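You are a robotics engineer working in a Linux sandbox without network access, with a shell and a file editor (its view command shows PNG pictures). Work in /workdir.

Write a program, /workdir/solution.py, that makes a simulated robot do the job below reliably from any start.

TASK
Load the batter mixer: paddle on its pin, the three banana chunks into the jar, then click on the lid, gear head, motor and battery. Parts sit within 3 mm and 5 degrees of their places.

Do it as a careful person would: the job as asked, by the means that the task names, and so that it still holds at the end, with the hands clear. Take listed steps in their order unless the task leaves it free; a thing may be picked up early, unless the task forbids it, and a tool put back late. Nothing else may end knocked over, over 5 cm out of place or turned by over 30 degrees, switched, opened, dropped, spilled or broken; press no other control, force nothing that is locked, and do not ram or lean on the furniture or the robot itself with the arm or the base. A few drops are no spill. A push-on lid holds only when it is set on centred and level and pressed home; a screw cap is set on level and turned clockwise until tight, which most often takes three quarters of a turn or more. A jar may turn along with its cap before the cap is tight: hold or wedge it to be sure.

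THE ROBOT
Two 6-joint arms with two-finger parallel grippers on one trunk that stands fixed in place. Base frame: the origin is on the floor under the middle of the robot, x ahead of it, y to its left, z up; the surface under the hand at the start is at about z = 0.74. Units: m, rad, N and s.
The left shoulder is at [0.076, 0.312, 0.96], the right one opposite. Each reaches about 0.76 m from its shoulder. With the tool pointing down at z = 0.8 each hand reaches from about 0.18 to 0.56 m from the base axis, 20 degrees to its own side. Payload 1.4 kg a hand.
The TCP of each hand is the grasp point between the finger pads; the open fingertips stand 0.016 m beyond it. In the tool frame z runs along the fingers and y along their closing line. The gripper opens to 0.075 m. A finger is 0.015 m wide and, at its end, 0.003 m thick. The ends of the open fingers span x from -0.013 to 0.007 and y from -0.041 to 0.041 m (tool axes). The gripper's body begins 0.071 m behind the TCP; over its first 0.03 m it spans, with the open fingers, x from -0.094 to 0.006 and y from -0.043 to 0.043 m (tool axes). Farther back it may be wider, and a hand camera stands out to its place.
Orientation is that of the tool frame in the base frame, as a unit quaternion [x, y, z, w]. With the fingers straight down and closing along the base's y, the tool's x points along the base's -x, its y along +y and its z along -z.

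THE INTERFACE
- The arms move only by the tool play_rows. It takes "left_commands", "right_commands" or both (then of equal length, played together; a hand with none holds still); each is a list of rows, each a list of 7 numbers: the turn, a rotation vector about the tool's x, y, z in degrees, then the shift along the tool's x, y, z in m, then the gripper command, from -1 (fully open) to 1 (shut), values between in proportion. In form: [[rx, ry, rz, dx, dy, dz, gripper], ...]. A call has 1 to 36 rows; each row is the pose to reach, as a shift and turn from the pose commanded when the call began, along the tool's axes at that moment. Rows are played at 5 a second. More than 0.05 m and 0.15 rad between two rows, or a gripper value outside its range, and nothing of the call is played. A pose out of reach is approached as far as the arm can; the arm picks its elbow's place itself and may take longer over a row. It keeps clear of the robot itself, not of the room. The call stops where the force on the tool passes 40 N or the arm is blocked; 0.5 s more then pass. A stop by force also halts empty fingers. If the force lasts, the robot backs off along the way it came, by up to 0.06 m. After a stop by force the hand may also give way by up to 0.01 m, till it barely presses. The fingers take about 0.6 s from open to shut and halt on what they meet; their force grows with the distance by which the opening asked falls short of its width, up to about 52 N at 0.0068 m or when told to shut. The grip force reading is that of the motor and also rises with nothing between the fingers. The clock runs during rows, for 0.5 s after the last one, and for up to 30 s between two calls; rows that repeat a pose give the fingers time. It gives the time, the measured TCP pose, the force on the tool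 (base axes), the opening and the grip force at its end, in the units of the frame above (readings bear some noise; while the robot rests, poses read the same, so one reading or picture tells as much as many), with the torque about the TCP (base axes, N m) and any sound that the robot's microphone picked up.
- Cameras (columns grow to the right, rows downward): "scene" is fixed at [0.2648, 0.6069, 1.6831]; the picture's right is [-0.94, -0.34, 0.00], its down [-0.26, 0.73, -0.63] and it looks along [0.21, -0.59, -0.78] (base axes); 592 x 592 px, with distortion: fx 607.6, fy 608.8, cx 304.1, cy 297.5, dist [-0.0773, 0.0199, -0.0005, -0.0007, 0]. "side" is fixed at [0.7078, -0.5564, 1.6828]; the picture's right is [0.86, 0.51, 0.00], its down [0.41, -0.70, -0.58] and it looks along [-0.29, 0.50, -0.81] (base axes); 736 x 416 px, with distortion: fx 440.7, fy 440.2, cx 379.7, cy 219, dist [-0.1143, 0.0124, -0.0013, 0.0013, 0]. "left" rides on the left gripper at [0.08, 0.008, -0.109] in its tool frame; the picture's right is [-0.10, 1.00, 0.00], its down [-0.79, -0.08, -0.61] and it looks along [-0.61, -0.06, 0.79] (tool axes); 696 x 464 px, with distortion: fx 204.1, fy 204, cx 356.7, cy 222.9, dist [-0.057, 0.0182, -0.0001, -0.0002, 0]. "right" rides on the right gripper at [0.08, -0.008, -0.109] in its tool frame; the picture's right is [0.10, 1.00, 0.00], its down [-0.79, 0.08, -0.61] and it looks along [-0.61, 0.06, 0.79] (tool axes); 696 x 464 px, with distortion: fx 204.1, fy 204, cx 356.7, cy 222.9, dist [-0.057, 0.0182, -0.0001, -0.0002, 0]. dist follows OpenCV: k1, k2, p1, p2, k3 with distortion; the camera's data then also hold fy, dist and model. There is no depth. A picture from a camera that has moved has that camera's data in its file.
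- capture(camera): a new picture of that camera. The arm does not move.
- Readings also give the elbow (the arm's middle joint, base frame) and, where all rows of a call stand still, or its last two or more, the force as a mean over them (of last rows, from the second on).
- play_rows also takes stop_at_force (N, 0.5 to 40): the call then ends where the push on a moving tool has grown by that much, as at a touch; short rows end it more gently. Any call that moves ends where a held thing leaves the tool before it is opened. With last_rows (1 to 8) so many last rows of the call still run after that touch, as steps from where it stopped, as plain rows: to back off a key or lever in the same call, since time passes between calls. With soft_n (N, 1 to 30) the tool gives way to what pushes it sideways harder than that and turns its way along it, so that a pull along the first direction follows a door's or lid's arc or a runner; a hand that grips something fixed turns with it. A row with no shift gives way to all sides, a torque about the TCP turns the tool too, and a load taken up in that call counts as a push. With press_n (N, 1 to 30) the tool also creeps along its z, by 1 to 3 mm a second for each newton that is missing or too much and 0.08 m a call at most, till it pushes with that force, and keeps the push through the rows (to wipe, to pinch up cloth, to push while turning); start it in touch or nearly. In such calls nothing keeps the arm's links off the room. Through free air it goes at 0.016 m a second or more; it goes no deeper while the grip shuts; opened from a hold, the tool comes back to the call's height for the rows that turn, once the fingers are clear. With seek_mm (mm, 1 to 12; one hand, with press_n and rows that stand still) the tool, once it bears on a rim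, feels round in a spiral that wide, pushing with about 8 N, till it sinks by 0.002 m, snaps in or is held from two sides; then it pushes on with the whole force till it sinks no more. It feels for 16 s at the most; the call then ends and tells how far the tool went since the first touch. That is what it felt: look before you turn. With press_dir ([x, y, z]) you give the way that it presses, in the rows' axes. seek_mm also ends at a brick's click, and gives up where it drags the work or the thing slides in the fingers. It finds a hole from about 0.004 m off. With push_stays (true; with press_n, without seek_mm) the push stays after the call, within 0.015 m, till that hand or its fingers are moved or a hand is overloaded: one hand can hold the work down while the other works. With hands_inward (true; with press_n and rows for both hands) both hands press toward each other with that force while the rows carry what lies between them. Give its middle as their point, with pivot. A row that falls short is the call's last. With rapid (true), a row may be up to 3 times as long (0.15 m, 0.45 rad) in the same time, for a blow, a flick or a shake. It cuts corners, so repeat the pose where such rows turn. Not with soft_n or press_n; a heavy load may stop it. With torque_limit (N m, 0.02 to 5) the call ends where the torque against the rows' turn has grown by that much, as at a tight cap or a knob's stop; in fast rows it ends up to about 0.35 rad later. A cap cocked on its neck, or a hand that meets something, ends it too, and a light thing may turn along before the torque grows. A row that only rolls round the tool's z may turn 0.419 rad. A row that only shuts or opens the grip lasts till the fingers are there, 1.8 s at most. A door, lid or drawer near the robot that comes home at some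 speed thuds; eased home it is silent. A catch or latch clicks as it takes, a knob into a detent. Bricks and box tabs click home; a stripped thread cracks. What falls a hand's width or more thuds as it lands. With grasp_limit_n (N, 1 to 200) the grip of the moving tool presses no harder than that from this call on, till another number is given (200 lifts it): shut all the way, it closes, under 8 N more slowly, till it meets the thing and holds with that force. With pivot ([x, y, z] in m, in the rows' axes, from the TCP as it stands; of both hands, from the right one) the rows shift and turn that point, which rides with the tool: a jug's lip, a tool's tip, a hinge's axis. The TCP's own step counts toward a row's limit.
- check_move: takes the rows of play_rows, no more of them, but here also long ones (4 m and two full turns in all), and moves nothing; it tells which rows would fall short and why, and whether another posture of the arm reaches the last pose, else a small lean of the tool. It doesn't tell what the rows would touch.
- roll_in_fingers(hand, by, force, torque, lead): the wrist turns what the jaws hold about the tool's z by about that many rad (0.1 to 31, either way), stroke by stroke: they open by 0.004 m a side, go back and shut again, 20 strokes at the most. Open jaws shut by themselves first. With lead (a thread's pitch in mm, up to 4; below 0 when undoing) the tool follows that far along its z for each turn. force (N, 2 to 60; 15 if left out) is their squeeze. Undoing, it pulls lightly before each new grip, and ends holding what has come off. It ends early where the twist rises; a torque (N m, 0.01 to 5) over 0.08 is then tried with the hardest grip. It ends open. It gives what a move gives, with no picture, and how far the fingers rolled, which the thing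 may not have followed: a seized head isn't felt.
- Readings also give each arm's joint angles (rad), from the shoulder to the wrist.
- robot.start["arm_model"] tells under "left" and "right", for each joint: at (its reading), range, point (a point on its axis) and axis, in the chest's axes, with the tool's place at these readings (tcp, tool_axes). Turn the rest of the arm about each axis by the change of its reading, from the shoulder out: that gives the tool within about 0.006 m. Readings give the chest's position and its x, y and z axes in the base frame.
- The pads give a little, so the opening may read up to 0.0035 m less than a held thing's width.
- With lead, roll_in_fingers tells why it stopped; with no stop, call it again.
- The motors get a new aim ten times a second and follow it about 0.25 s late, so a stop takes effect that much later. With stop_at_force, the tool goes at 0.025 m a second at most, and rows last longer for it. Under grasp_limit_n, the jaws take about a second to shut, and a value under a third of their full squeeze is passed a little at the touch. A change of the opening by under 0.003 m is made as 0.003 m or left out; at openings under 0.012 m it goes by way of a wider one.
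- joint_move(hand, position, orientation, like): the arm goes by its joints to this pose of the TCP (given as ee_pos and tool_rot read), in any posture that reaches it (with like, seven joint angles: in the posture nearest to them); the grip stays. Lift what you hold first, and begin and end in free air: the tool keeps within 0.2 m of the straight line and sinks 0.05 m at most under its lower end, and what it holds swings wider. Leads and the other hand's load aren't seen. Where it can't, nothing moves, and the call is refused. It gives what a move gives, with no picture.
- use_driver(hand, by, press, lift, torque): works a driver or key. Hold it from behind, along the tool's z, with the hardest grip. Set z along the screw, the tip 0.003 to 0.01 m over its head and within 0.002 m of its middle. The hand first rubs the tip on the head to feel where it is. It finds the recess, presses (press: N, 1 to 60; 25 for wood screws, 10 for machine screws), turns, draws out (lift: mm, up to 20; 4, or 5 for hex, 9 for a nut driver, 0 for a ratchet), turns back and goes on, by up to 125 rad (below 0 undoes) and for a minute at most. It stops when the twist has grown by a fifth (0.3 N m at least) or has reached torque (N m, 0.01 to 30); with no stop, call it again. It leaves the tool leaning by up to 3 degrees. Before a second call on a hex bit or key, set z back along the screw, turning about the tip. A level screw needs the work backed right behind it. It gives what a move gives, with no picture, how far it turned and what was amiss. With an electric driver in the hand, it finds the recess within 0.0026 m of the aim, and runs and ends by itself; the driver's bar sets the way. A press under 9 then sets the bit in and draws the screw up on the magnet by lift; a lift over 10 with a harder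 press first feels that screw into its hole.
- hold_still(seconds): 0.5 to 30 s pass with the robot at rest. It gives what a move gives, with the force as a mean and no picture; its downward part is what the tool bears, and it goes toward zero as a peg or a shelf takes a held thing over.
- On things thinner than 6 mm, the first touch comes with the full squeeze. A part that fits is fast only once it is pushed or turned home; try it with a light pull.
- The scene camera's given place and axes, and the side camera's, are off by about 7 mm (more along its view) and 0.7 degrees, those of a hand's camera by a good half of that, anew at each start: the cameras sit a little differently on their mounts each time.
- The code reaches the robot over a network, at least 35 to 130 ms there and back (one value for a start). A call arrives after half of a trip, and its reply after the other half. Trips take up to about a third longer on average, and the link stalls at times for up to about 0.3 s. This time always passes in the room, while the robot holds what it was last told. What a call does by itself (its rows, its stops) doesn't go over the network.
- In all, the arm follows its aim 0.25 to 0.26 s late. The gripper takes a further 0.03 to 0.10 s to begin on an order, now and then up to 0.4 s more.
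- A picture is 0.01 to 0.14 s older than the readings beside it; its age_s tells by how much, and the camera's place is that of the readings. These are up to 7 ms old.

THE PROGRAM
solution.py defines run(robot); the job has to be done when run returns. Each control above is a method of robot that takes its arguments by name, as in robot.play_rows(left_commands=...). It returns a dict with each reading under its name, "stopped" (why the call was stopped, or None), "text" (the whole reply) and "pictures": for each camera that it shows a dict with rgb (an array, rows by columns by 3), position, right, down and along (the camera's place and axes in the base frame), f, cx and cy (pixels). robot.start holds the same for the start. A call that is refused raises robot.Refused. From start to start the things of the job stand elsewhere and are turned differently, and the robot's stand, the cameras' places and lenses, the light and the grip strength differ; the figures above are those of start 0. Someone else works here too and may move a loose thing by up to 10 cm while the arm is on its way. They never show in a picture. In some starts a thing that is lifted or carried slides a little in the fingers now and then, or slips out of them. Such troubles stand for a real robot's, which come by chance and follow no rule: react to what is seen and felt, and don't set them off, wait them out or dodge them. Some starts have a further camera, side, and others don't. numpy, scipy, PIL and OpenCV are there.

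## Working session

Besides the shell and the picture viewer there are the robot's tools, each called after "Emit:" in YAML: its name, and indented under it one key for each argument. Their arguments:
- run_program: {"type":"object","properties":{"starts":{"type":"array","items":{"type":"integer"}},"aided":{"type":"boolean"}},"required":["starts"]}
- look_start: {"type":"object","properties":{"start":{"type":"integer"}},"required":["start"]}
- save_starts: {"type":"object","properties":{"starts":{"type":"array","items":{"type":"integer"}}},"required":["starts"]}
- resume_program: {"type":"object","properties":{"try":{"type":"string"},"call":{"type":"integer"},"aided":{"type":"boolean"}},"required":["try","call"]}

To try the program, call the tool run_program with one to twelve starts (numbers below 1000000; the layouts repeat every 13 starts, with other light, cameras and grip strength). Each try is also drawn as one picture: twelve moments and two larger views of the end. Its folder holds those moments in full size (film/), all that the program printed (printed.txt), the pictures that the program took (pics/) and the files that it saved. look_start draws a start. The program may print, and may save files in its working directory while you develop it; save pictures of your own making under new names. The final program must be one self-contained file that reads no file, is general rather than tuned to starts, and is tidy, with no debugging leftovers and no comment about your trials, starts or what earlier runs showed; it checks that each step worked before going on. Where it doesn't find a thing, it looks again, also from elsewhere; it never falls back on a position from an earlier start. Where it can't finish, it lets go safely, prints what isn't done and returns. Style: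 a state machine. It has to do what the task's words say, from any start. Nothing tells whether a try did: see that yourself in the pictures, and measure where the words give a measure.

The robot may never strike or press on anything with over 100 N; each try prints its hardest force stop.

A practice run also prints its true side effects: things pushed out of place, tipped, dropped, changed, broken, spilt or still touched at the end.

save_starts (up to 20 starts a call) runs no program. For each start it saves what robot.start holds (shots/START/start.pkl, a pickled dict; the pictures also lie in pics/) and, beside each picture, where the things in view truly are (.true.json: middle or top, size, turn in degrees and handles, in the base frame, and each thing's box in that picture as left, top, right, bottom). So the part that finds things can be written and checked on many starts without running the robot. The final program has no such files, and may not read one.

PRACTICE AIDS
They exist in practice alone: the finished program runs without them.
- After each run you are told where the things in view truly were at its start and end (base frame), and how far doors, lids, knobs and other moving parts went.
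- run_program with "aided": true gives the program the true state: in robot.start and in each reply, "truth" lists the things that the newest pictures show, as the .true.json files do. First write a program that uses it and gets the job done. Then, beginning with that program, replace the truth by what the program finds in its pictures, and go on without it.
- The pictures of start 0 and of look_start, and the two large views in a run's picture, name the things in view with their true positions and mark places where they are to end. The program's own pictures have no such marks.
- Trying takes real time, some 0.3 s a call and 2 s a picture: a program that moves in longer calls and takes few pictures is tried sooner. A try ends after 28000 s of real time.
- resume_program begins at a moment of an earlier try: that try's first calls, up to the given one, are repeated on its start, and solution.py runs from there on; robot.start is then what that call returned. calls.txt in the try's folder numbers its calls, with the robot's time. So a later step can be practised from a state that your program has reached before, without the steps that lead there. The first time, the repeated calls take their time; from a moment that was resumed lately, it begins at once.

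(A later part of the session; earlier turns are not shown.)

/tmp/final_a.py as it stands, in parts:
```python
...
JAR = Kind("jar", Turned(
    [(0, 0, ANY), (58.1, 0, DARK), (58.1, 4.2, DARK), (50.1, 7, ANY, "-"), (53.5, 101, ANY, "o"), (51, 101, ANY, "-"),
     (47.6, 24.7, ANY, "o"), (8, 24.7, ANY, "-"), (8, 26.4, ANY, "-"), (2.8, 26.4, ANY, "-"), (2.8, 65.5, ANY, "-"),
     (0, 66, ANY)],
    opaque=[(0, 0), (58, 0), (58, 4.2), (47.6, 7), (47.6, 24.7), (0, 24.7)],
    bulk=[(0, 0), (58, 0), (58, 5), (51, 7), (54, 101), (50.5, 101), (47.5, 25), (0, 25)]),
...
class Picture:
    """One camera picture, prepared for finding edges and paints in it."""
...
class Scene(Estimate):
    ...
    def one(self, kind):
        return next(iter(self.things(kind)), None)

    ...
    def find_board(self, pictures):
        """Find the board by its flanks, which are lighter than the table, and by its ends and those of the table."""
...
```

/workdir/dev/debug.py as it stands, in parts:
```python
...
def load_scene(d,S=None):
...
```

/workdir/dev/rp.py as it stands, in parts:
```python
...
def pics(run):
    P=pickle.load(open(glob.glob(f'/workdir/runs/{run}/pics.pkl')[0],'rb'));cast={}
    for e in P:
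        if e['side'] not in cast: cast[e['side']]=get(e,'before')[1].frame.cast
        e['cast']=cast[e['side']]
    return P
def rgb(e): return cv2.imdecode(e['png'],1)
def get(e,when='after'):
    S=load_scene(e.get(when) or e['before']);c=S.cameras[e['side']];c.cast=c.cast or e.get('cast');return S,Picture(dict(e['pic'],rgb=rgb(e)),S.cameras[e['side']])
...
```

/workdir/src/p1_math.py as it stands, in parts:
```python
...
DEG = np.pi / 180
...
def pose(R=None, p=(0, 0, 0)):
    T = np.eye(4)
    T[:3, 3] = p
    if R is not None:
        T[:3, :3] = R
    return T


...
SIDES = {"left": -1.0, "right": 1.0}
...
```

```bash
cd /workdir/dev; cat rp.py | head -40; cd ../runs; for r in 044_start5284 042_start409 041_start305 037_start201 038_start266 038_start279 034_start19 034_start32; do echo "== $r"; grep -A14 "== choose motor" $r/log.txt | grep -E "choose|pick|make_room|approach|board" | head -8; grep -h " board" $r/log.txt; grep -A400 "== make_room" $r/log.txt | grep -E "pick |== (stage|insert)" | head -12 | cut -c1-120; done
```

```text
from lib import *
src=open('/workdir/dev/debug.py').read();exec(src[:src.index('def L(*a)')])
def pics(run):
    P=pickle.load(open(glob.glob(f'/workdir/runs/{run}/pics.pkl')[0],'rb'));cast={}
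    for e in P:
        if e['side'] not in cast: cast[e['side']]=get(e,'before')[1].frame.cast
        e['cast']=cast[e['side']]
    return P
def rgb(e): return cv2.imdecode(e['png'],1)
def get(e,when='after'):
    S=load_scene(e.get(when) or e['before']);c=S.cameras[e['side']];c.cast=c.cast or e.get('cast');return S,Picture(dict(e['pic'],rgb=rgb(e)),S.cameras[e['side']])
def drawn(e,sc=1,box=None,when='after',dots=True):
    S,p=get(e,when);tr=[Trace(p,t.shape,t.pose(),S.screens(p,t),4) for t in S.things() if t.kind is not PEG] if dots else []
    im=overlay(rgb(e),tr,sc,box)
    if S.board is not None and box is None:
        u=p.project(apply(inverse(p.frame.pose())@S.board,[(x*.12,y,0) for x in(1,-1) for y in np.linspace(-.43,.43,30)]+[(x,y*.43,0) for y in(1,-1) for x in np.linspace(-.12,.12,12)]))
        for v in u: cv2.circle(im,tuple((v*sc).astype(int).tolist()),1,(0,0,255),-1)
    return cv2.rotate(im,cv2.ROTATE_180)
if __name__=='__main__':
    a=sys.argv;ims=[];lab=[];sc=float(os.environ.get('SC',1));box=eval(os.environ.get('BOX','None'))
    for spec in a[1:]:
        run,idx=spec.split(':');P=pics(run)
        for i in eval('['+idx+']'): ims.append(drawn(P[i],sc,box,os.environ.get('WHEN','after'),not os.environ.get('RAW')));lab.append(f"{run} {i} {P[i]['state']} {P[i]['side']}")
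    sheet(ims,cols=int(os.environ.get('COLS',2)),labels=lab)
== 044_start5284
== choose motor #256 t=349 real=691
== approach motor #256 t=349 real=691
     pick right c10.2 th135 sk-17 h37 staged=True q[22.5 81.9 34.7  4.8 67.9 21.9]
== make_room motor #256 t=349 real=697
     pick left c6.5 th130 sk25 h51 staged=True q[18.1 73.2 47.   7.  77.2 15.5]
     pick right c5.5 th140 sk-0 h37 staged=True q[25.8 76.8 42.6  3.6 85.4 33.5]
== choose motor #283 t=397 real=787
== approach motor #283 t=397 real=787
     board [0.612, 0.056] -4.4 [([0.57, 0.05, 0.762], -90.0)]
     pick left c6.5 th130 sk25 h51 staged=True q[18.1 73.2 47.   7.  77.2 15.5]
     pick right c5.5 th140 sk-0 h37 staged=True q[25.8 76.8 42.6  3.6 85.4 33.5]
     pick right c5.8 th140 sk-0 h37 staged=True q[25.7 77.4 41.6  4.  85.2 33.5]
     pick right c13.8 th142 sk-9 h47 staged=True q[26.  82.  33.2  7.5 85.4 21. ]
     pick right c12.3 th138 sk-19 h37 staged=True q[24.4 80.8 35.3  7.6 75.6 14.5]
     pick right c9.6 th130 sk-25 h14 staged=True q[23.5 80.3 33.  16.8 68.   7.7]
== stage motor #301 t=435 real=853
     pick left c0.3 th65 sk-0 h45 staged=False q[-5.4 54.2 83.6 56.8 69.8 53.1]
     pick left c0.3 th65 sk-0 h45 staged=False q[-6.5 55.1 83.5 58.  71.3 47.1]
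     pick left c0.3 th65 sk-0 h45 staged=False q[-6.5 55.  83.7 57.8 71.4 47.1]
== insert motor #368 t=527 real=1054
     pick right c0.4 th55 sk-0 h21 staged=False q[ -5.8  43.6 113.8 -32.3  92.9   3. ]
== 042_start409
== choose motor #251 t=357 real=832
== approach motor #251 t=357 real=832
     pick none
== make_room motor #251 t=357 real=840
     pick left c6.2 th130 sk27 h51 staged=True q[19.2 72.7 44.9 16.3 84.1  8.3]
     pick right c7.6 th135 sk-27 h18 staged=True q[28.1 79.1 34.8 16.1 77.2  2.3]
     pick left c6.6 th130 sk27 h51 staged=True q[19.2 72.7 44.9 16.3 84.1  8.3]
     pick right c11.1 th140 sk-27 h37 staged=True q[27.5 81.4 32.7 10.8 76.9  3.1]
     board [0.577, 0.056] 1.3 [([0.57, 0.05, 0.762], -90.0)]
     pick left c6.2 th130 sk27 h51 staged=True q[19.2 72.7 44.9 16.3 84.1  8.3]
     pick right c7.6 th135 sk-27 h18 staged=True q[28.1 79.1 34.8 16.1 77.2  2.3]
     pick left c6.6 th130 sk27 h51 staged=True q[19.2 72.7 44.9 16.3 84.1  8.3]
     pick right c11.1 th140 sk-27 h37 staged=True q[27.5 81.4 32.7 10.8 76.9  3.1]
     pick left c6.1 th135 sk27 h51 staged=True q[19.4 68.4 56.9  3.8 85.   8.8]
     pick left c6.2 th135 sk27 h51 staged=True q[19.6 68.7 55.5  5.8 84.4  8.4]
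== stage motor #288 t=442 real=1021
     pick right c0.2 th55 sk-0 h45 staged=False q[11.8 61.4 72.8 65.7 61.8 34.5]
     pick right c0.5 th60 sk-0 h47 staged=False q[12.5 61.6 71.9 64.8 64.1 33.4]
== insert motor #420 t=608 real=1336
     pick right c0.1 th55 sk0 h21 staged=False q[ -5.8  43.  114.7 -32.5  85.3  -3.3]
     pick right c0.1 th55 sk0 h21 staged=False q[ -5.8  43.8 112.7 -31.   85.1  -3.6]
== 041_start305
== choose motor #383 t=526 real=956
== approach motor #383 t=526 real=956
     pick none
== make_room motor #383 t=526 real=962
     pick right c7.6 th143 sk-10 h37 staged=True q[30.9 78.5 38.7  7.  93.7 14.6]
     pick left c6.2 th130 sk27 h51 staged=True q[19.  72.4 45.4 16.4 84.1  8.2]
     pick right c7.8 th140 sk-0 h25 staged=True q[30.4 75.3 43.9  7.8 94.  28.3]
     pick left c6.6 th130 sk27 h51 staged=True q[19.  72.4 45.4 16.4 84.1  8.2]
     board [0.574, 0.06] 1.6 [([0.57, 0.05, 0.762], -90.0)]
     pick right c7.6 th143 sk-10 h37 staged=True q[30.9 78.5 38.7  7.  93.7 14.6]
     pick left c6.2 th130 sk27 h51 staged=True q[19.  72.4 45.4 16.4 84.1  8.2]
     pick right c7.8 th140 sk-0 h25 staged=True q[30.4 75.3 43.9  7.8 94.  28.3]
     pick left c6.6 th130 sk27 h51 staged=True q[19.  72.4 45.4 16.4 84.1  8.2]
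     pick right c12.7 th130 sk-25 h14 staged=True q[26.  80.1 33.5 16.5 69.1  8.7]
     pick left c6.2 th135 sk27 h51 staged=True q[19.2 68.1 57.3  3.9 85.   8.8]
     pick left c6.1 th135 sk27 h55 staged=True q[19.2 70.1 53.9  5.4 84.   8. ]
== stage motor #429 t=621 real=1139
     pick right c0.2 th65 sk-0 h45 staged=False q[16.6 58.7 74.5 63.7 72.6 44.4]
     pick right c0.3 th60 sk-0 h45 staged=False q[13.3 53.9 88.7 52.1 63.6 59.4]
     pick right c0.3 th60 sk-0 h45 staged=False q[13.1 54.3 88.3 52.6 63.3 58.8]
== insert motor #515 t=743 real=1349
== 037_start201
== choose motor #230 t=327 real=674
== approach motor #230 t=327 real=674
     pick right c19.8 th138 sk-19 h47 staged=True q[25.9 81.7 33.8  8.4 76.1 14.8]
== make_room motor #230 t=327 real=681
     pick right c7.7 th141 sk-20 h47 staged=True q[28.2 80.9 33.7 10.2 83.6  7.7]
     pick right c6.9 th143 sk-10 h37 staged=True q[30.4 75.3 45.3  4.  93.6 14.7]
     pick left c6.0 th135 sk27 h55 staged=True q[20.1 69.7 54.7  5.2 85.2  9. ]
     pick right c7.3 th135 sk-27 h18 staged=True q[27.8 76.  40.8 13.8 77.3  2.3]
     board [0.567, 0.123] -0.5 [([0.57, 0.05, 0.762], -90.0)]
     pick right c7.7 th141 sk-20 h47 staged=True q[28.2 80.9 33.7 10.2 83.6  7.7]
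     pick right c6.9 th143 sk-10 h37 staged=True q[30.4 75.3 45.3  4.  93.6 14.7]
     pick left c6.0 th135 sk27 h55 staged=True q[20.1 69.7 54.7  5.2 85.2  9. ]
     pick right c7.3 th135 sk-27 h18 staged=True q[27.8 76.  40.8 13.8 77.3  2.3]
     pick left c6.5 th130 sk27 h55 staged=True q[19.9 74.5 41.9 18.2 84.3  8.5]
     pick right c9.2 th140 sk-27 h37 staged=True q[27.2 78.1 39.3  8.2 77.   3. ]
     pick left c5.8 th135 sk27 h55 staged=True q[20.  69.7 54.6  5.2 85.1  9. ]
     pick left c5.6 th135 sk27 h45 staged=True q[23.  71.4 47.6 15.6 92.1  2.1]
== stage motor #272 t=418 real=849
     pick right c0.3 th65 sk0 h45 staged=False q[25.8 62.2 69.5 63.3 69.1 53. ]
     pick right c0.4 th70 sk0 h45 staged=False q[26.8 61.4 68.4 63.2 73.7 50.6]
     pick left c4.7 th130 sk-0 h22 staged=True q[ 45.7  34.9 120.  -11.7 105.1  19.3]
== 038_start266
== choose motor #300 t=384 real=779
== approach motor #300 t=384 real=779
     pick none
== make_room motor #300 t=384 real=785
     pick right c7.6 th141 sk-20 h37 staged=True q[28.6 78.  39.7  7.1 83.8  7.9]
     pick right c6.8 th143 sk-10 h37 staged=True q[30.5 77.  41.9  5.8 93.6 14.6]
     pick left c5.8 th135 sk27 h55 staged=True q[19.7 70.1 53.8  5.7 85.1  8.9]
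     pick right c7.5 th135 sk-27 h18 staged=True q[27.9 78.1 36.5 16.  77.2  2.3]
     board [0.567, 0.138] 0.4 [([0.57, 0.05, 0.762], -90.0)]
     pick right c7.6 th141 sk-20 h37 staged=True q[28.6 78.  39.7  7.1 83.8  7.9]
     pick right c6.8 th143 sk-10 h37 staged=True q[30.5 77.  41.9  5.8 93.6 14.6]
     pick left c5.8 th135 sk27 h55 staged=True q[19.7 70.1 53.8  5.7 85.1  8.9]
     pick right c7.5 th135 sk-27 h18 staged=True q[27.9 78.1 36.5 16.  77.2  2.3]
     pick left c6.2 th130 sk27 h55 staged=True q[19.5 75.2 40.6 18.9 84.2  8.3]
     pick right c8.9 th140 sk-27 h37 staged=True q[27.3 80.3 34.8 10.6 77.   3. ]
     pick left c5.8 th135 sk27 h55 staged=True q[19.7 70.2 53.6  5.9 85.   8.8]
     pick left c5.9 th135 sk27 h55 staged=True q[19.8 70.7 52.2  7.  84.2  8.2]
== stage motor #335 t=468 real=934
     pick right c0.3 th65 sk-0 h45 staged=False q[26.8 62.6 66.9 64.1 70.1 54.5]
     pick right c0.3 th65 sk-0 h45 staged=False q[26.  63.6 66.2 65.5 69.4 52.1]
== insert motor #444 t=604 real=1137
== 038_start279
== choose motor #291 t=394 real=810
== approach motor #291 t=394 real=810
     pick none
== make_room motor #291 t=394 real=818
     pick right c7.0 th138 sk-10 h25 staged=True q[30.7 78.5 35.2 15.6 92.2 14.8]
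     pick right c8.0 th141 sk-20 h37 staged=True q[28.8 79.  37.5  8.1 83.6  7.8]
     pick right c7.3 th143 sk-10 h37 staged=True q[30.7 77.9 40.   6.6 93.5 14.5]
     pick left c6.0 th135 sk27 h55 staged=True q[19.4 69.8 54.5  5.2 85.1  8.9]
     board [0.564, 0.106] 0.6 [([0.57, 0.05, 0.762], -90.0)]
     pick right c7.0 th138 sk-10 h25 staged=True q[30.7 78.5 35.2 15.6 92.2 14.8]
     pick right c8.0 th141 sk-20 h37 staged=True q[28.8 79.  37.5  8.1 83.6  7.8]
     pick right c7.3 th143 sk-10 h37 staged=True q[30.7 77.9 40.   6.6 93.5 14.5]
     pick left c6.0 th135 sk27 h55 staged=True q[19.4 69.8 54.5  5.2 85.1  8.9]
     pick right c7.6 th135 sk-27 h18 staged=True q[28.1 79.3 34.1 17.1 77.1  2.2]
     pick left c6.1 th130 sk27 h55 staged=True q[19.2 74.7 41.6 18.2 84.2  8.4]
     pick right c9.2 th140 sk-27 h37 staged=True q[27.5 81.6 32.  11.8 76.8  2.9]
     pick left c6.0 th135 sk27 h55 staged=True q[19.3 70.  54.2  5.4 84.9  8.8]
     pick left c5.8 th135 sk27 h55 staged=True q[18.3 70.  53.5  6.7 84.6  8.6]
== stage motor #333 t=488 real=962
     pick right c0.3 th65 sk-0 h45 staged=False q[23.  58.8 74.2 61.7 71.  51. ]
     pick right c0.3 th65 sk-0 h45 staged=False q[23.1 60.2 73.  62.  69.5 52.3]
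== 034_start19
== choose motor #226 t=337 real=644
== approach motor #226 t=337 real=644
     pick right c24.4 th135 sk-17 h37 staged=True q[24.5 80.4 39.   3.1 69.3 22.7]
== make_room motor #226 t=337 real=650
     pick left c6.4 th130 sk27 h51 staged=True q[19.4 72.7 44.5 17.6 84.1  8.3]
     pick right c7.3 th140 sk-27 h25 staged=True q[27.9 75.  45.3  5.4 77.5  3.4]
     pick left c6.6 th130 sk27 h51 staged=True q[19.4 72.7 44.5 17.6 84.1  8.3]
     pick right c8.7 th140 sk-27 h37 staged=True q[27.6 80.5 34.  11.2 77.2  3.1]
     board [0.575, 0.117] 0.7 [([0.57, 0.05, 0.762], -90.0)]
     pick left c6.4 th130 sk27 h51 staged=True q[19.4 72.7 44.5 17.6 84.1  8.3]
     pick right c7.3 th140 sk-27 h25 staged=True q[27.9 75.  45.3  5.4 77.5  3.4]
     pick left c6.6 th130 sk27 h51 staged=True q[19.4 72.7 44.5 17.6 84.1  8.3]
     pick right c8.7 th140 sk-27 h37 staged=True q[27.6 80.5 34.  11.2 77.2  3.1]
     pick left c5.9 th130 sk27 h41 staged=True q[19.9 69.5 51.  14.3 84.4  8.6]
     pick left c5.9 th130 sk27 h41 staged=True q[20.  69.6 50.8 14.2 83.7  7.9]
== stage motor #271 t=426 real=825
     pick right c0.3 th65 sk0 h45 staged=False q[23.9 62.3 67.1 65.2 70.9 51.4]
     pick right c0.3 th70 sk0 h45 staged=False q[24.8 60.5 70.6 62.2 72.9 51.2]
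== insert motor #333 t=526 real=975
     pick right c0.0 th50 sk0 h21 staged=False q[ -5.5  42.2 111.1 -23.1  85.7  -3.6]
     pick right c0.8 th50 sk-0 h26 staged=False q[  2.9  46.9 101.2  -8.4 121.5  30.8]
== 034_start32
== choose motor #235 t=347 real=719
== approach motor #235 t=347 real=719
     pick none
== make_room motor #235 t=347 real=725
     pick right c10.0 th136 sk-20 h29 staged=True q[28.6 80.  33.1 16.6 83.3  7.4]
     pick right c7.5 th136 sk-20 h29 staged=True q[28.6 80.  33.1 16.6 83.3  7.4]
     pick left c6.3 th135 sk27 h55 staged=True q[20.  70.1 54.2  5.2 85.1  9. ]
     pick right c8.1 th135 sk-27 h18 staged=True q[27.8 76.7 39.7 14.2 77.3  2.3]
     board [0.57, 0.114] 0.3 [([0.57, 0.05, 0.762], -90.0)]
     pick right c10.0 th136 sk-20 h29 staged=True q[28.6 80.  33.1 16.6 83.3  7.4]
     pick right c7.5 th136 sk-20 h29 staged=True q[28.6 80.  33.1 16.6 83.3  7.4]
     pick left c6.3 th135 sk27 h55 staged=True q[20.  70.1 54.2  5.2 85.1  9. ]
     pick right c8.1 th135 sk-27 h18 staged=True q[27.8 76.7 39.7 14.2 77.3  2.3]
     pick left c8.4 th130 sk27 h48 staged=True q[20.  71.5 46.8 16.3 84.4  8.6]
     pick right c12.3 th140 sk-27 h37 staged=True q[27.2 78.8 38.1  8.6 77.   3.1]
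     pick left c6.0 th140 sk27 h55 staged=True q[22.4 70.4 52.8  7.1 93.2  2.7]
     pick left c6.2 th130 sk27 h51 staged=True q[20.3 72.1 45.7 17.  83.5  7.7]
== stage motor #269 t=429 real=879
     pick right c0.3 th65 sk-0 h45 staged=False q[24.1 62.  69.3 63.6 70.4 51.6]
     pick right c0.3 th70 sk-0 h45 staged=False q[24.8 61.1 68.8 63.  74.5 49.7]
== insert motor #362 t=554 real=1102
```

```bash
cd /workdir/runs; awk '{print $1,$2,$4}' 043_start5284/calls.txt | sed -n '300,368p' | tr '\n' ';'; echo; ls 043_start5284/pics | tail -60 | grep png | tr '\n' ' '; echo; awk '{print $1,$2,$4}' 043_start5228/calls.txt | sed -n '350,520p' | tr '\n' ';'
```

```text
300 387.5 play_rows;301 387.6 capture;302 387.7 capture;303 389.3 play_rows;304 390.3 play_rows;305 391.2 play_rows;306 392.8 play_rows;307 393.8 play_rows;308 393.8 capture;309 394.0 capture;310 396.4 play_rows;311 398.2 play_rows;312 399.9 play_rows;313 401.9 play_rows;314 402.9 play_rows;315 405.0 play_rows;316 405.1 capture;317 405.2 capture;318 408.6 play_rows;319 412.0 play_rows;320 419.3 play_rows;321 419.3 capture;322 419.5 capture;323 426.6 play_rows;324 426.7 capture;325 426.8 capture;326 434.8 play_rows;327 434.8 capture;328 435.0 capture;329 440.0 play_rows;330 443.8 play_rows;331 443.8 capture;332 449.6 play_rows;333 453.4 play_rows;334 453.5 capture;335 453.6 capture;336 458.2 play_rows;337 462.0 play_rows;338 462.0 capture;339 467.9 play_rows;340 471.7 play_rows;341 471.7 capture;342 471.9 capture;343 476.7 play_rows;344 480.5 play_rows;345 480.5 capture;346 486.5 play_rows;347 490.3 play_rows;348 490.4 capture;349 490.5 capture;350 494.6 play_rows;351 498.4 play_rows;352 498.5 capture;353 504.6 play_rows;354 508.4 play_rows;355 508.5 capture;356 508.6 capture;357 512.8 play_rows;358 516.2 play_rows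;359 516.2 capture;360 521.4 play_rows;361 524.8 play_rows;362 524.8 capture;363 525.0 capture;364 529.8 play_rows;365 533.6 play_rows;366 533.6 capture;367 543.0 play_rows;368 546.8 play_rows;
336_right.png 337_left.png 341_right.png 342_left.png 349_right.png 350_left.png 357_right.png 358_left.png 363_right.png 364_left.png 366_right.png 367_left.png 370_right.png 371_left.png 374_right.png 377_right.png 378_left.png 382_right.png 385_right.png 386_left.png 389_right.png 393_right.png 394_left.png 397_right.png 400_right.png 401_left.png 405_left.png 408_left.png 409_right.png 412_right.png 
350 501.4 play_rows;351 501.5 capture;352 501.8 capture;353 505.5 play_rows;354 508.4 play_rows;355 509.6 play_rows;356 512.9 play_rows;357 513.0 capture;358 517.1 play_rows;359 518.1 play_rows;360 519.3 play_rows;361 519.4 capture;362 521.0 play_rows;363 522.9 play_rows;364 523.0 capture;365 527.5 play_rows;366 528.3 joint_move;367 529.8 play_rows;368 532.7 play_rows;369 532.9 capture;370 533.0 capture;371 533.8 capture;372 534.0 capture;373 535.4 joint_move;374 537.8 play_rows;375 537.9 capture;376 540.6 play_rows;377 543.0 play_rows;378 543.2 capture;379 546.2 play_rows;380 548.5 play_rows;381 548.6 capture;382 551.0 play_rows;383 553.2 play_rows;384 553.4 capture;385 556.0 play_rows;386 558.7 play_rows;387 558.8 capture;388 561.6 play_rows;389 564.3 play_rows;390 564.4 capture;391 567.6 play_rows;392 570.4 play_rows;393 570.5 capture;394 573.5 play_rows;395 576.4 play_rows;396 576.5 capture;397 579.6 play_rows;398 582.6 play_rows;399 582.7 capture;400 586.2 play_rows;401 589.3 play_rows;402 589.6 capture;403 593.1 play_rows;404 596.1 play_rows;405 596.3 capture;406 599.2 play_rows;407 602.3 play_rows;408 602.4 capture;409 605.1 play_rows;410 609.2 play_rows;411 609.3 capture;412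 613.0 play_rows;413 616.3 play_rows;414 616.4 capture;415 616.6 capture;416 617.1 capture;417 617.4 capture;418 620.2 play_rows;419 620.4 capture;420 623.1 play_rows;421 625.5 play_rows;422 625.6 capture;423 628.5 play_rows;424 630.7 play_rows;425 630.9 capture;426 633.3 play_rows;427 635.5 play_rows;428 635.7 capture;429 638.3 play_rows;430 640.9 play_rows;431 641.0 capture;432 643.9 play_rows;433 646.7 play_rows;434 646.8 capture;435 649.8 play_rows;436 652.7 play_rows;437 652.8 capture;438 655.7 play_rows;439 658.6 play_rows;440 658.7 capture;441 661.8 play_rows;442 664.8 play_rows;443 665.0 capture;444 668.3 play_rows;445 671.4 play_rows;446 671.5 capture;447 675.0 play_rows;448 677.8 play_rows;449 677.9 capture;450 681.1 play_rows;451 683.9 play_rows;452 684.1 capture;453 687.3 play_rows;454 687.4 capture;455 687.7 capture;456 690.6 play_rows;457 690.7 capture;458 693.4 play_rows;459 695.9 play_rows;460 696.0 capture;461 698.9 play_rows;462 701.1 play_rows;463 701.3 capture;464 703.7 play_rows;465 705.9 play_rows;466 706.0 capture;467 708.6 play_rows;468 711.3 play_rows;469 711.4 capture;470 714.2 play_rows;471 716.9 play_rows;472 717.0 capture;473 719.9 play_rows;474 722.7 play_rows;475 722.9 capture;476 725.8 play_rows;477 728.8 play_rows;478 728.9 capture;479 732.0 play_rows;480 735.1 play_rows;481 735.2 capture;482 738.5 play_rows;483 741.5 play_rows;484 741.6 capture;485 745.0 play_rows;486 747.9 play_rows;487 748.0 capture;488 751.1 play_rows;489 754.0 play_rows;490 754.1 capture;491 755.8 play_rows;492 758.8 play_rows;493 758.9 capture;494 759.1 capture;495 760.0 capture;496 760.3 capture;497 763.4 play_rows;498 763.5 capture;499 766.2 play_rows;500 768.7 play_rows;501 768.8 capture;502 772.0 play_rows;503 774.2 play_rows;504 774.3 capture;505 776.7 play_rows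;506 779.0 play_rows;507 779.1 capture;508 782.1 play_rows;509 784.5 play_rows;510 784.7 capture;511 787.5 play_rows;512 790.2 play_rows;513 790.3 capture;514 793.6 play_rows;515 796.4 play_rows;516 796.5 capture;517 799.5 play_rows;518 802.3 play_rows;519 802.5 capture;520 805.1 play_rows;
```

```bash
cd /workdir/dev; OMP_NUM_THREADS=1 python3 rp.py 044_start5284:0,1; cat bd4.py; grep -h " board" ../runs/04[24]_*/log.txt; sed -n '/^class Picture/,/^class Trace/p' ../src/p3_vision.py; grep -n "def middle_between" -A22 ../src/p3_vision.py
```

```text
from rp import *
D=pickle.load(open('boards.pkl','rb'));o=[]
for i,sc,raw,b,th in sorted(D,key=lambda d:d[0]%13):
    S=load_scene(sc);S.find_board([Picture(raw[s],S.cameras[s]) for s in SIDES]);B=S.board
    o.append('%d L%d %.0f %.0f %.1f t%.0f'%(i,i%13,(B[0,3]-b[0])*1000,(B[1,3]-b[1])*1000,np.arctan2(B[1,0],B[0,0])/DEG-b[2],S.table*1000))
for i in range(0,len(o),5): print(' | '.join('%-28s'%x for x in o[i:i+5]))
import itertools
M=[]
for i,sc,raw,b,th in D:
    if i in (13,27,41,55,69,83,97,111,125,139,153,168): continue
    S=load_scene(sc);P=[Picture(raw[s],S.cameras[s]) for s in SIDES];S.find_board(P);L,R=[p.steps_across(S.board) for p in P]
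    def marg(h,near,span):
        y=np.arange(near-span,near+span,MM);s=np.interp(y+h,ALONG,L)*np.interp(y-h,ALONG,R);k=np.argmax(s);return s[k],s[abs(y-y[k])>.025].max()
    M.append((i,)+marg(TABLE_HALF_WIDTH,0,.2)+marg(.43,S.table,.082))
M=np.array(M);print(M[np.argsort(M[:,1]/M[:,2])][:6]);print(M[np.argsort(M[:,3]/M[:,4])][:6])
     board [0.562, 0.002] -1.1 [([0.561, 0.007, 0.762], -90.0)]
     board [0.519, -0.01] 0.9 [([0.519, -0.013, 0.762], -91.0)]
     board [0.518, -0.032] 2.5 [([0.528, -0.033, 0.762], -89.0)]
     board [0.523, 0.102] 0.9 [([0.518, 0.099, 0.762], -89.0)]
     board [0.514, 0.006] -0.3 [([0.518, 0.002, 0.762], -90.0)]
     board [0.503, 0.002] 1.6 [([0.52, 0.0, 0.762], -90.0)]
     board [0.577, 0.056] 1.3 [([0.57, 0.05, 0.762], -90.0)]
     board [0.53, 0.046] -0.5 [([0.519, 0.061, 0.762], -87.0)]
     board [0.524, -0.098] -0.5 [([0.52, -0.1, 0.762], -90.0)]
     board [0.514, -0.05] -0.5 [([0.51, -0.053, 0.762], -91.0)]
     board [0.553, -0.008] -0.2 [([0.554, -0.004, 0.762], -92.0)]
     board [0.512, 0.048] -0.8 [([0.511, 0.054, 0.762], -91.0)]
     board [0.523, -0.032] 1.7 [([0.528, -0.033, 0.762], -89.0)]
     board [0.612, 0.056] -4.4 [([0.57, 0.05, 0.762], -90.0)]
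     board [0.506, -0.046] 0.1 [([0.51, -0.053, 0.762], -91.0)]
     board [0.56, -0.004] -0.5 [([0.554, -0.004, 0.762], -92.0)]
class Picture:
    """One camera picture, prepared for finding edges and paints in it."""

    def __init__(self, data, frame):
        self.frame = frame
        self.focal = np.array([data["f"], data.get("fy", data["f"])])
        self.centre = np.array([data["cx"], data["cy"]])
        self.lens = np.array(data.get("dist", np.zeros(5)), float)
        rgb = np.asarray(data["rgb"], np.float32)[..., :3]
        self.size = np.array(rgb.shape[1::-1])
        self.light = cv2.GaussianBlur((rgb / 255) ** 2.2, (0, 0), 0.5)
        self.smooth = cv2.GaussianBlur(rgb, (0, 0), 0.7)
        frame.cast = frame.cast or self.colour_cast()
        self.paints = self.find_paints()
        gx, gy = [cv2.Sobel(self.smooth, -1, *axes) / 8 for axes in ((1, 0), (0, 1))]
        xx, xy, yy = [cv2.GaussianBlur((a * b).sum(axis=2), (0, 0), 1.0) for a, b in ((gx, gx), (gx, gy), (gy, gy))]
        self.grain = np.dstack([xx - yy, 2 * xy]) / (xx + yy + 25)[..., None]

    def colour_cast(self):
        """How far red is off against green, and green against blue, judged by the wood of the board."""
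        pixels = self.project(apply(inverse(self.frame.pose()), BOARD_MIDDLE))
        hues = -np.diff(np.log(self.sample(self.smooth, pixels[None, self.contains(pixels)])[0] + 6))
        return tuple((np.median(hues, axis=0) - WOOD_HUE) * [1, 0.5])

    def find_paints(self):
        """For each paint a measure that is about 0 on the wood in view and 1 or more on that paint."""
        red, green, blue = np.log(cv2.GaussianBlur(self.smooth, (0, 0), 0.6) + 6).transpose(2, 0, 1)
        a, b = red - green - self.frame.cast[0], green - blue - self.frame.cast[1]
        wood = (a > 0.06) & (a < 0.34) & (b > 0.16) & (green > 4.1)
        if wood.sum() < 2000:
            wood = green > 0
        bright = green - np.percentile(green[wood], 70)
        ruddy, tint = a - 0.3 * np.clip(b, 0, 1), a + b + 0.45 * bright
        ruddy, tint = ruddy - np.median(ruddy[wood]), tint - np.median(tint[wood])
        maps = np.ones(a.shape + (7,), np.float32)
        maps[..., TEAL] = np.minimum((0.08 - a) / 0.22, (b + 0.1) / 0.08)
        maps[..., ORANGE] = np.minimum(ruddy / 0.09, (bright + 1.6) / 0.4)
        maps[..., DARK] = (-0.3 - bright) / 0.55
        maps[..., WHITE] = np.min([-tint / 0.18, (a + 0.22) / 0.12, (bright + 1.1) / 0.4], axis=0)
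        maps[..., BANANA] = np.min([-ruddy / 0.05, (a + 0.14) / 0.1, (b - 0.04) / 0.1, (bright + 1.2) / 0.4], axis=0)
        maps[..., BLUE] = np.minimum((0.16 - b) / 0.16, (bright + 1.3) / 0.4)
        return np.clip(maps, -0.5, 1.8)

    def project(self, points):
        """Pixels of points given in the camera's frame; what lies behind or far aside goes off the picture."""
        depth = np.maximum(points[..., 2], 0.01)
        x, y = np.clip(points[..., 0] / depth, -3, 3), np.clip(points[..., 1] / depth, -3, 3)
        k1, k2, p1, p2, k3 = self.lens
        r2 = x * x + y * y
        bent = np.minimum(r2, 1.6 * np.sum((self.size / 2 / self.focal) ** 2))
        gain = 1 + bent * (k1 + bent * (k2 + bent * k3))
        pixels = np.stack([x * gain + 2 * p1 * x * y + p2 * (r2 + 2 * x * x),
                           y * gain + p1 * (r2 + 2 * y * y) + 2 * p2 * x * y], axis=-1) * self.focal + self.centre
        return np.where(points[..., 2:] > 0.02, pixels, -1000.0)

    def contains(self, pixels, margin=3):
        return ((pixels > margin) & (pixels < self.size - 1 - margin)).all(axis=-1)

    @staticmethod
    def sample(image, pixels, way=cv2.INTER_LINEAR):
        return cv2.remap(image, pixels.astype(np.float32), None, way, borderMode=cv2.BORDER_REPLICATE)

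    def paint_at(self, pixels, paints):
        index = np.clip(np.round(pixels).astype(int), 0, self.size - 1)
        return self.paints[index[..., 1], index[..., 0], paints]

    def steps_across(self, board):
        """How sharply the colour changes across the width of the board, at each place along it and beyond."""
        strips = np.dstack(np.broadcast_arrays(np.linspace(-0.11, 0.11, 45), ALONG[:, None], 0))
        pixels = self.project(apply(inverse(self.frame.pose()) @ board, strips))
        colours = np.log(self.sample(self.smooth, pixels) + 6)
        steps = np.linalg.norm(np.median(colours[:-4] - colours[4:], axis=1), axis=1)
        return gaussian_filter1d(maximum_filter1d(np.tanh(np.pad(steps, 2) / 0.15), 7), 3)

    def paint_fit(self, pixels, normals, paints):
        """Near 1 where the right paint lies just inside an edge and ends there."""
        inside, outside = self.paint_at(pixels - 2 * normals, paints), self.paint_at(pixels + 2 * normals, paints)
        fit = np.clip(0.5 + 1.5 * (inside - outside), 0, 1) * np.clip(0.45 + inside, 0.1, 1)
        return np.where(paints == ANY, 0.8, fit)

    def match(self, places, normals, paints):
        """For each row of places that an outline's points may have, how well the picture agrees."""
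        facing = np.column_stack([normals[:, 0] ** 2 - normals[:, 1] ** 2, 2 * normals[:, 0] * normals[:, 1]])
        edge = np.maximum((self.sample(self.grain, places) * facing).sum(axis=2), -0.2)
        return (edge * (0.1 + self.paint_fit(places, normals, paints)) * self.contains(places)).mean(axis=1)

    def best_shift(self, trace, reach, passed_over):
        """The shift in pixels that best lays a traced outline on the picture, once some better ones are passed over."""
        pick = trace.few(120)

        def best_of(shifts):
            scores = self.match(trace.pixels[pick] + shifts[:, None], trace.normals[pick], trace.paints[pick])
            return shifts[np.argmax(scores * (1 - 0.15 * ((shifts / max(reach, 4)) ** 2).sum(axis=1)))]

        shifts = square(reach + 2 * passed_over, max(1.5, reach / 20))
        for _ in range(passed_over):
            shifts = shifts[np.linalg.norm(shifts - best_of(shifts), axis=1) > 3.5]
        return best_of(best_of(shifts) + square(2 - passed_over, 1))

    def find_edges(self, trace, reach):
        """For each traced point, how far out along its normal the edge lies, and how sure that is."""
        offsets = np.arange(-np.ceil(reach) - 2, np.ceil(reach) + 2.1, 0.5)
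        normals = trace.normals[:, None]
        places = trace.pixels[:, None] + offsets[:, None] * normals
        along = normals[..., ::-1] * [1, -1]
        light = sum(self.sample(self.light, places + k * along, cv2.INTER_CUBIC) for k in (-1, 0, 1))
        smooth = sum(self.sample(self.smooth, places + k * along) for k in (-1, 1)) / 2
        slope = np.linalg.norm(light[:, 4:-2] - light[:, 2:-4], axis=2)
        before, peak, after = slope[:, :-2], slope[:, 1:-1], slope[:, 2:]
        contrast = np.linalg.norm(smooth[:, 6:-2] - smooth[:, 2:-6], axis=2)
        offsets, places = offsets[4:-4], places[:, 4:-4]
        paint = 0.1 + self.paint_fit(places, normals, trace.paints[:, None])
        merit = ((peak >= before) & (peak > after)) * np.sqrt(np.clip(contrast - 4, 0, 60)) * paint
        chosen = np.arange(len(merit)), np.argmax(merit * np.exp(-0.5 * (offsets / reach / 0.8) ** 2), axis=1)
        refined = 0.25 * (before - after)[chosen] / np.minimum((before - 2 * peak + after)[chosen], -1e-9)
        sure = (merit[chosen] > 0) * np.clip((contrast[chosen] - 5) / 12, 0, 1) * np.minimum(1.25 * paint[chosen], 1)
        return offsets[chosen[1]] + np.clip(refined, -0.25, 0.25), sure


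class Trace:
10:def middle_between(left_steps, right_steps, half_width, near, span):
11-    """The place along the board, near some other, that has a step in colour at a distance to either side."""
12-    places = np.arange(near - span, near + span, MM)
13-    scores = np.interp(places + half_width, ALONG, left_steps) * np.interp(places - half_width, ALONG, right_steps)
14-    return places[np.argmax(scores)]
15-
16-
17-def square(span, stride):
18-    """Offsets on a square grid."""
19-    count = int(span / stride)
20-    return np.mgrid[-count:count + 1, -count:count + 1].reshape(2, -1).T * stride
21-
22-
23-class Picture:
24-    """One camera picture, prepared for finding edges and paints in it."""
25-
26-    def __init__(self, data, frame):
27-        self.frame = frame
28-        self.focal = np.array([data["f"], data.get("fy", data["f"])])
29-        self.centre = np.array([data["cx"], data["cy"]])
30-        self.lens = np.array(data.get("dist", np.zeros(5)), float)
31-        rgb = np.asarray(data["rgb"], np.float32)[..., :3]
32-        self.size = np.array(rgb.shape[1::-1])
```

View /tmp/s.png

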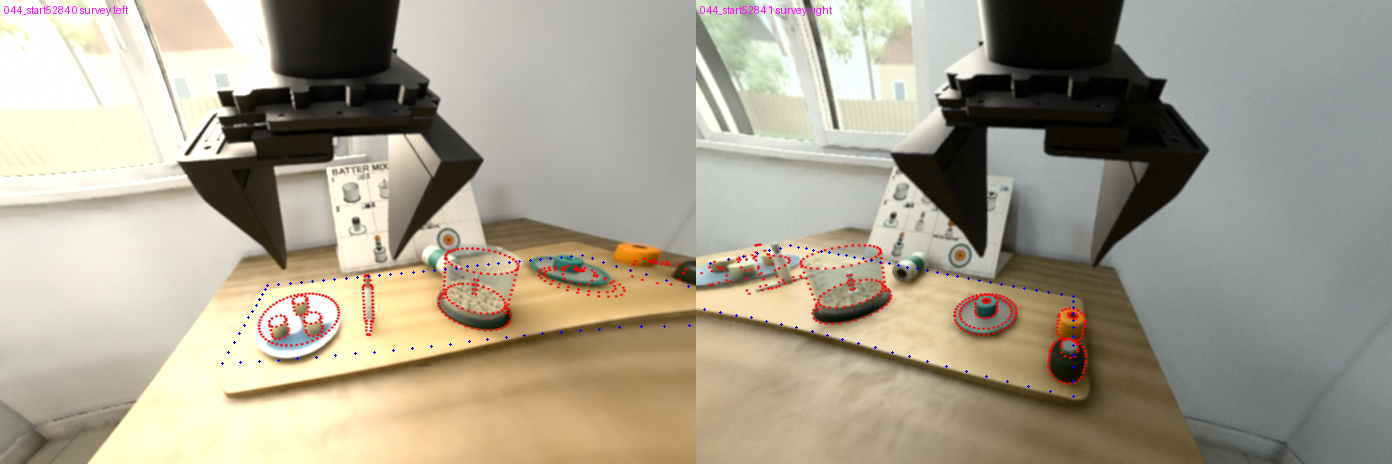

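```bash
cd /workdir/dev; sed -n 1,22p ../runs/044_start5284/log.txt; cat sv.py; grep -n "boards.pkl" *.py | head -3; sed -n 1,10p ../src/p3_vision.py; grep -n "BOARD" ../src/p2_shapes.py; ls ../shots | tr '\n' ' '
```

```text
== survey paddle #0 t=0 real=0
  pic0 #5 left 
  pic1 #6 right 
     find jar 0.71 e[ 31.9 -10.9   0.5] tl0/0
     jar ok 0.55 e[ 31.3 -10.8   0.6] tl0/0 
     jar ok 0.70 e[ 31.4 -10.8   0.6] tl0/0 
     find saucer 0.47 e[44.2  1.9 -0.1] tl1/0
     saucer FAIL 0.35 e[44.4  0.8 -0.1] tl1/0 
     board [0.612, 0.056] -4.4 [([0.57, 0.05, 0.762], -90.0)]
     find lid 0.65 e[ 16.4 -16.3  -0.3] tl0/0
     lid FAIL 0.31 e[ 16.4 -16.3  -0.3] tl0/0 
     find motor None
     find battery 0.78 e[  7.8 -15.8  -2.5] tl0/0
     battery FAIL 0.23 e[  7.8 -15.8  -2.5] tl0/0 
     find gear head 0.75 e[ 6.1 -9.8 -0.4] tl0/0
     find paddle 0.70 e[36.6 -2.7 -0.1] tl0/0
     paddle FAIL 0.33 e[36.7 -2.8  0. ] tl0/0 
     find banana chunk 0.57 e[29.3  0.5  0.8] tl1/0
     find banana chunk 0.58 e[39.   2.  -1.3] tl1/0
     find banana chunk 0.56 e[31.5  2.4 -1.2] tl1/0
  pic2 #9 left 
     jar ok 0.52 e[ 37.9 -12.8   0.2] tl0/0 
from rp import *
from multiprocessing import Pool
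Q=lambda r,h:np.array(r[h+'_joint angles'])[[0,1,3,4,5,6]]
def cases():
    if os.environ.get('ONLY'): return sorted(glob.glob('/workdir/runs/'+os.environ['ONLY']+'/pics.pkl'))
    out=[]
    for f in sorted(glob.glob('/workdir/runs/010_*/sv.pkl')): out.append(f)
    for f in sorted(glob.glob('/workdir/runs/0[3-9]*/pics.pkl')+glob.glob('/workdir/runs/013*/pics.pkl')): out.append(f)
    return out
def job(f):
    i=int(f.split('start')[1].split('/')[0]);D=pickle.load(open(f,'rb'))
    if f.endswith('sv.pkl'):
        th=list({(t['name'],tuple(t['centre'])):t for e in D for t in e[4]}.values());S=Scene({h:Q(D[-1][2],h) for h in SIDES})
        ps={D[j][0]:Picture(D[j][3],S.cameras[D[j][0]]) for j in (2,5)}
    else:
        if D[0]['state']!='survey' or not D[0]['truth']: return None
        th=D[0]['truth']+D[1]['truth'];S=Scene({fr[1]:fr[4] for fr in D[0]['before']['frames'][:2]});ps={e['side']:Picture(dict(e['pic'],rgb=rgb(e)),S.cameras[e['side']]) for e in D[:2]}
    J=Job.__new__(Job);J.scene=S;J.steps=list(STEPS);J.fallen=set();J.phantoms=[];t0=time.time();P=[ps[s] for s in SIDES]
    for s in SIDES: S.align_camera(ps[s],s)
    J.gather(P,[JAR,SAUCER]);S.find_board(P);J.gather(P,SEARCH_ORDER)
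    txt=f'{i} L{i%13} {time.time()-t0:.0f}s '
    for k in NAMES.values():
        if not S.things(k): txt+=f' NO-{k.name}'
        for t in S.things(k):
            c=[x for x in th if NAMES.get(x['name']) is k]
            if not c: continue
            tt=min(c,key=lambda x:np.linalg.norm(t.middle()-x['centre']));sv=S.save();q=max(S.fit(p,t,t.shape,S.screens(p,t),9) or 0 for p in P)
            txt+=f" {k.name[:3]} {q:.2f}/{np.linalg.norm(t.middle()-tt['centre'])*1000:.0f}"
            if k in(GEAR,MOTOR,BATTERY): txt+=f"/{angle_between(t.pose()[:3,2],UP)/DEG-tt['tilt']:.0f}"
            if k is MOTOR: txt+=f"h{np.arctan2(t.pose()[1,2],t.pose()[0,2])/DEG:.0f}"
    return txt,i,dump_scene(S)
if __name__=='__main__':
    cv2.setNumThreads(1)
    with Pool(2) as p: out=[o for o in p.map(job,cases()) if o]
    for o in sorted(out,key=lambda o:o[1]%13): print(o[0])
    pickle.dump([(o[1],o[2]) for o in out],open('surveys.pkl','wb'))
bd0.py:18:    pickle.dump(list(out.values()),open('boards.pkl','wb'));print(len(out))
bd1.py:2:D=pickle.load(open('boards.pkl','rb'));ims=[];lab=[]
bd2.py:3:D=pickle.load(open('boards.pkl','rb'));ims=[];lab=[];res=[]


# ---------------------------------------------------------------- pictures

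WOOD_HUE = np.array([0.15, 0.3])
ALONG = np.arange(-0.8, 0.8, 2 * MM)
BOARD_MIDDLE = np.mgrid[0.43:0.62:0.01, -0.35:0.35:0.01, BOARD_TOP:1].reshape(3, -1).T


def middle_between(left_steps, right_steps, half_width, near, span):
303:TABLE_TOP, BOARD_TOP, TABLE_HALF_WIDTH = 0.740, 0.754, 0.542
304:BOARD_SIZE = np.array([0.12, 0.43])
305:BOARD = Block(box((-120, 120), (-430, 430), (-14, 0)), 200)
0 1 10 1003 11 12 13 14 15 16 17 18 19 2 20 21 22 23 24 25 26 29 3 36 4 49 5 5008 6 7 77777 8 9 
```

```bash
cd /workdir/dev; cat > bd5.py <<'E'
from rp import *
# board found anew from later pictures of both parked arms
cv2.setNumThreads(1)
for f in sorted(glob.glob('/workdir/runs/0[34][0-9]_*/pics.pkl')):
    run=f.split('/')[3]
    if run<'037': continue
    P=pics(run);tb=[t for e in P for t in e['truth'] if 'board' in t['name']]
    if not tb: continue
    tb=tb[0];out=[]
    for a,b in zip(P[:-1],P[1:]):
        if a['state']==b['state'] and a['state'] in('recover','finish') and b['n']==a['n']+1 and a['side']!=b['side'] and len(out)<3:
            S=load_scene(b.get('after') or b['before']);ps={}
            for e in (a,b):
                S.cameras[e['side']].cast=e['cast'];ps[e['side']]=Picture(dict(e['pic'],rgb=rgb(e)),S.cameras[e['side']])
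            jt=[t for t in a['truth']+b['truth'] if t['name']=='mixer jar']
            if not jt or not S.one(JAR): continue
            g=(S.one(JAR).pose()[:2,3]-jt[0]['centre'][:2])
            fmt=lambda B:'%3.0f %3.0f %4.1f'%(*((B[:2,3]-tb['centre'][:2]-g)*1000),np.arctan2(B[1,0],B[0,0])/DEG-tb['yaw']-90)
            old=fmt(S.board);t0=time.time();S.find_board([ps[s] for s in SIDES]);out.append(f"{a['state'][0]}[{old} -> {fmt(S.board)}]")
    print(run,*out,'%.1fs'%(time.time()-t0),flush=True)
E
OMP_NUM_THREADS=1 python3 bd5.py
```

```text
037_start201 r[ -5  67 -0.5 ->  -7   0  0.5] f[ -3  63 -0.5 ->  -5   0  0.3] 0.2s
037_start202 f[  5   8 -2.3 ->  -4  -3 -2.7] 0.2s
037_start203 r[ 10   7 -1.5 ->   1   1 -0.6] f[ 17   8 -1.5 ->  -2  -0 -1.1] 0.3s
037_start204 f[  0  -5  0.8 ->  -3  -1  0.9] 0.2s
037_start205 f[  2 -12  1.5 ->   4  -3  1.7] 0.3s
037_start206 r[ -3   3 -0.7 ->   4   3 -0.6] f[ -4  -1 -0.7 ->  -4   0 -0.5] 0.3s
037_start207 f[  7  -3  0.3 ->  -6  -3 -1.0] 0.3s
037_start208 f[  5 214  0.2 ->  -5  -1 -1.1] 0.3s
037_start209 f[ -5 -13  0.8 ->  -5  -3  1.8] 0.2s
037_start21 f[  6   9 -2.2 ->   3   0 -0.9] 0.3s
037_start24 f[ -4   9 -1.3 ->  -4   1 -0.9] 0.2s
037_start25 f[ 13   4  1.0 ->   1  -2 -1.3] 0.2s
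038_start260 r[ -1   3 -0.8 ->   2   1 -0.7] r[ -1   3 -0.8 ->  -1   1 -1.2] r[ -1   4 -0.8 ->   2   2 -0.7] 0.2s
038_start261 r[ -7  -1  1.6 ->  -3   0  1.3] r[ -7  -5  1.6 ->  -4  -1  1.5] f[ -6  -6  1.6 ->  -6   1  1.7] 0.2s
038_start262 r[ -7  -2  0.7 ->  -3   0 -0.8] r[ -7  -2  0.7 ->  -3   0  0.3] r[ -7  -3  0.7 ->  -6   1  0.4] 0.3s
038_start263 r[  1   5 -1.0 ->  -3  -1 -1.2] r[  1   5 -1.0 ->  -6  -1 -0.9] r[ -2   7 -1.0 ->  -4  -3 -2.1] 0.2s
038_start264 r[ -1  -6  0.9 ->  -5  -2  0.3] r[ -1  -7  0.9 ->  -5  -1  0.1] f[ -0  -9  0.9 ->  -4  -3 -0.2] 0.3s
038_start265 0.4s
038_start266 r[ -3  77  0.4 ->  -7  -3  0.7] f[  1  77  0.4 ->  -5  -3  0.6] 0.3s
038_start267 r[  5   9 -3.2 ->  -4  -0 -1.9] r[  6  12 -3.2 ->  -6   1 -2.6] r[  7  13 -3.2 ->  -4  -0 -3.2] 0.3s
038_start269 r[  4  -4  1.4 ->   3  -0  0.6] f[  7  -8  1.4 ->   4  -3  0.5] 0.3s
038_start270 r[ -5  -7  2.7 ->   0  -0  1.7] r[ -4  -8  2.7 ->   1  -1  1.8] r[ -3 -11  2.7 ->   2  -2  0.9] 0.3s
038_start271 r[ -1   7 -1.9 ->  -5   3 -0.7] r[ -2   7 -1.9 ->   5  -3 -1.5] r[ -2   7 -1.9 ->   6  -3 -1.2] 0.2s
038_start279 r[-14  44  0.6 ->  -5   1  2.1] r[ -8  42  0.6 ->  -4  -1  2.0] f[ -4  44  0.6 ->  -0  -2  1.7] 0.2s
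041_start260 r[ -2   3 -0.8 ->   1   1 -0.7] f[  5   9 -0.8 ->   1  -0 -1.5] 0.2s
041_start270 f[ -0 -18  2.2 ->  -3  -2  1.8] 0.2s
041_start300 r[  1  -5  1.1 ->   1  -3  1.0] r[  1  -5  1.1 ->   4  -3  1.4] r[  2  -5  1.1 ->   2  -1  1.1] 0.2s
041_start301 r[ -5   3  1.1 ->  -5   1  1.1] r[ -6   1  1.1 ->  -6   1  0.9] r[ -5   0  1.1 ->  -6   0  1.2] 0.2s
041_start305 r[  4   2  1.6 ->  -4  -1  0.7] r[  3  -1  1.6 ->  -6  -1  1.1] r[  4  -1  1.6 ->  -5  -1  1.1] 0.2s
041_start311 r[  4  -6  0.5 ->   2  -2  0.4] r[ 12  -4  0.5 ->   1  -2 -1.5] f[ 14  -2  0.5 ->  -3  -2 -0.6] 0.2s
042_start403 f[  4  11 -1.1 ->   0  -1 -1.9] 0.2s
042_start404 f[  2 -10  1.9 ->  -3  -0  1.2] 0.2s
042_start405 f[ -5  -9  1.5 ->  -3  -1  1.1] 0.2s
042_start406 r[  5   5 -0.1 ->  -1  -1 -1.2] f[  6   7 -0.1 ->  -2  -3 -2.4] 0.3s
042_start407 f[ -2  -1 -0.3 ->   1  -1 -0.3] 0.3s
042_start408 f[  4 -10  1.6 ->  -4   0  1.1] 0.3s
042_start409 f[ 15  -2  1.3 ->  -2  -6  1.2] 0.3s
042_start410 f[ 12   6 -3.5 ->  -3  -4 -2.7] 0.3s
042_start411 f[ 14   7 -0.5 ->  -3   0 -1.1] 0.3s
042_start412 f[  6  -1  0.5 ->  -1  -1  1.0] 0.3s
042_start413 f[ -8 -19  1.8 ->  -5  -2  1.7] 0.3s
042_start415 f[  9   1  0.2 ->  -4  -3 -0.8] 0.3s
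044_start5228 r[ -6  -1  0.7 ->   2  -1 -0.1] f[ -4  -4  0.7 ->  -4   0  0.2] 0.2s
044_start5284 f[ 39   3 -4.4 ->  -3  -2  0.0] 0.2s
044_start5326 f[ -1   1  1.1 ->  -2   1  0.7] 0.2s
044_start5340 f[  2 -13  1.5 ->   4  -1  1.3] 0.3s
```

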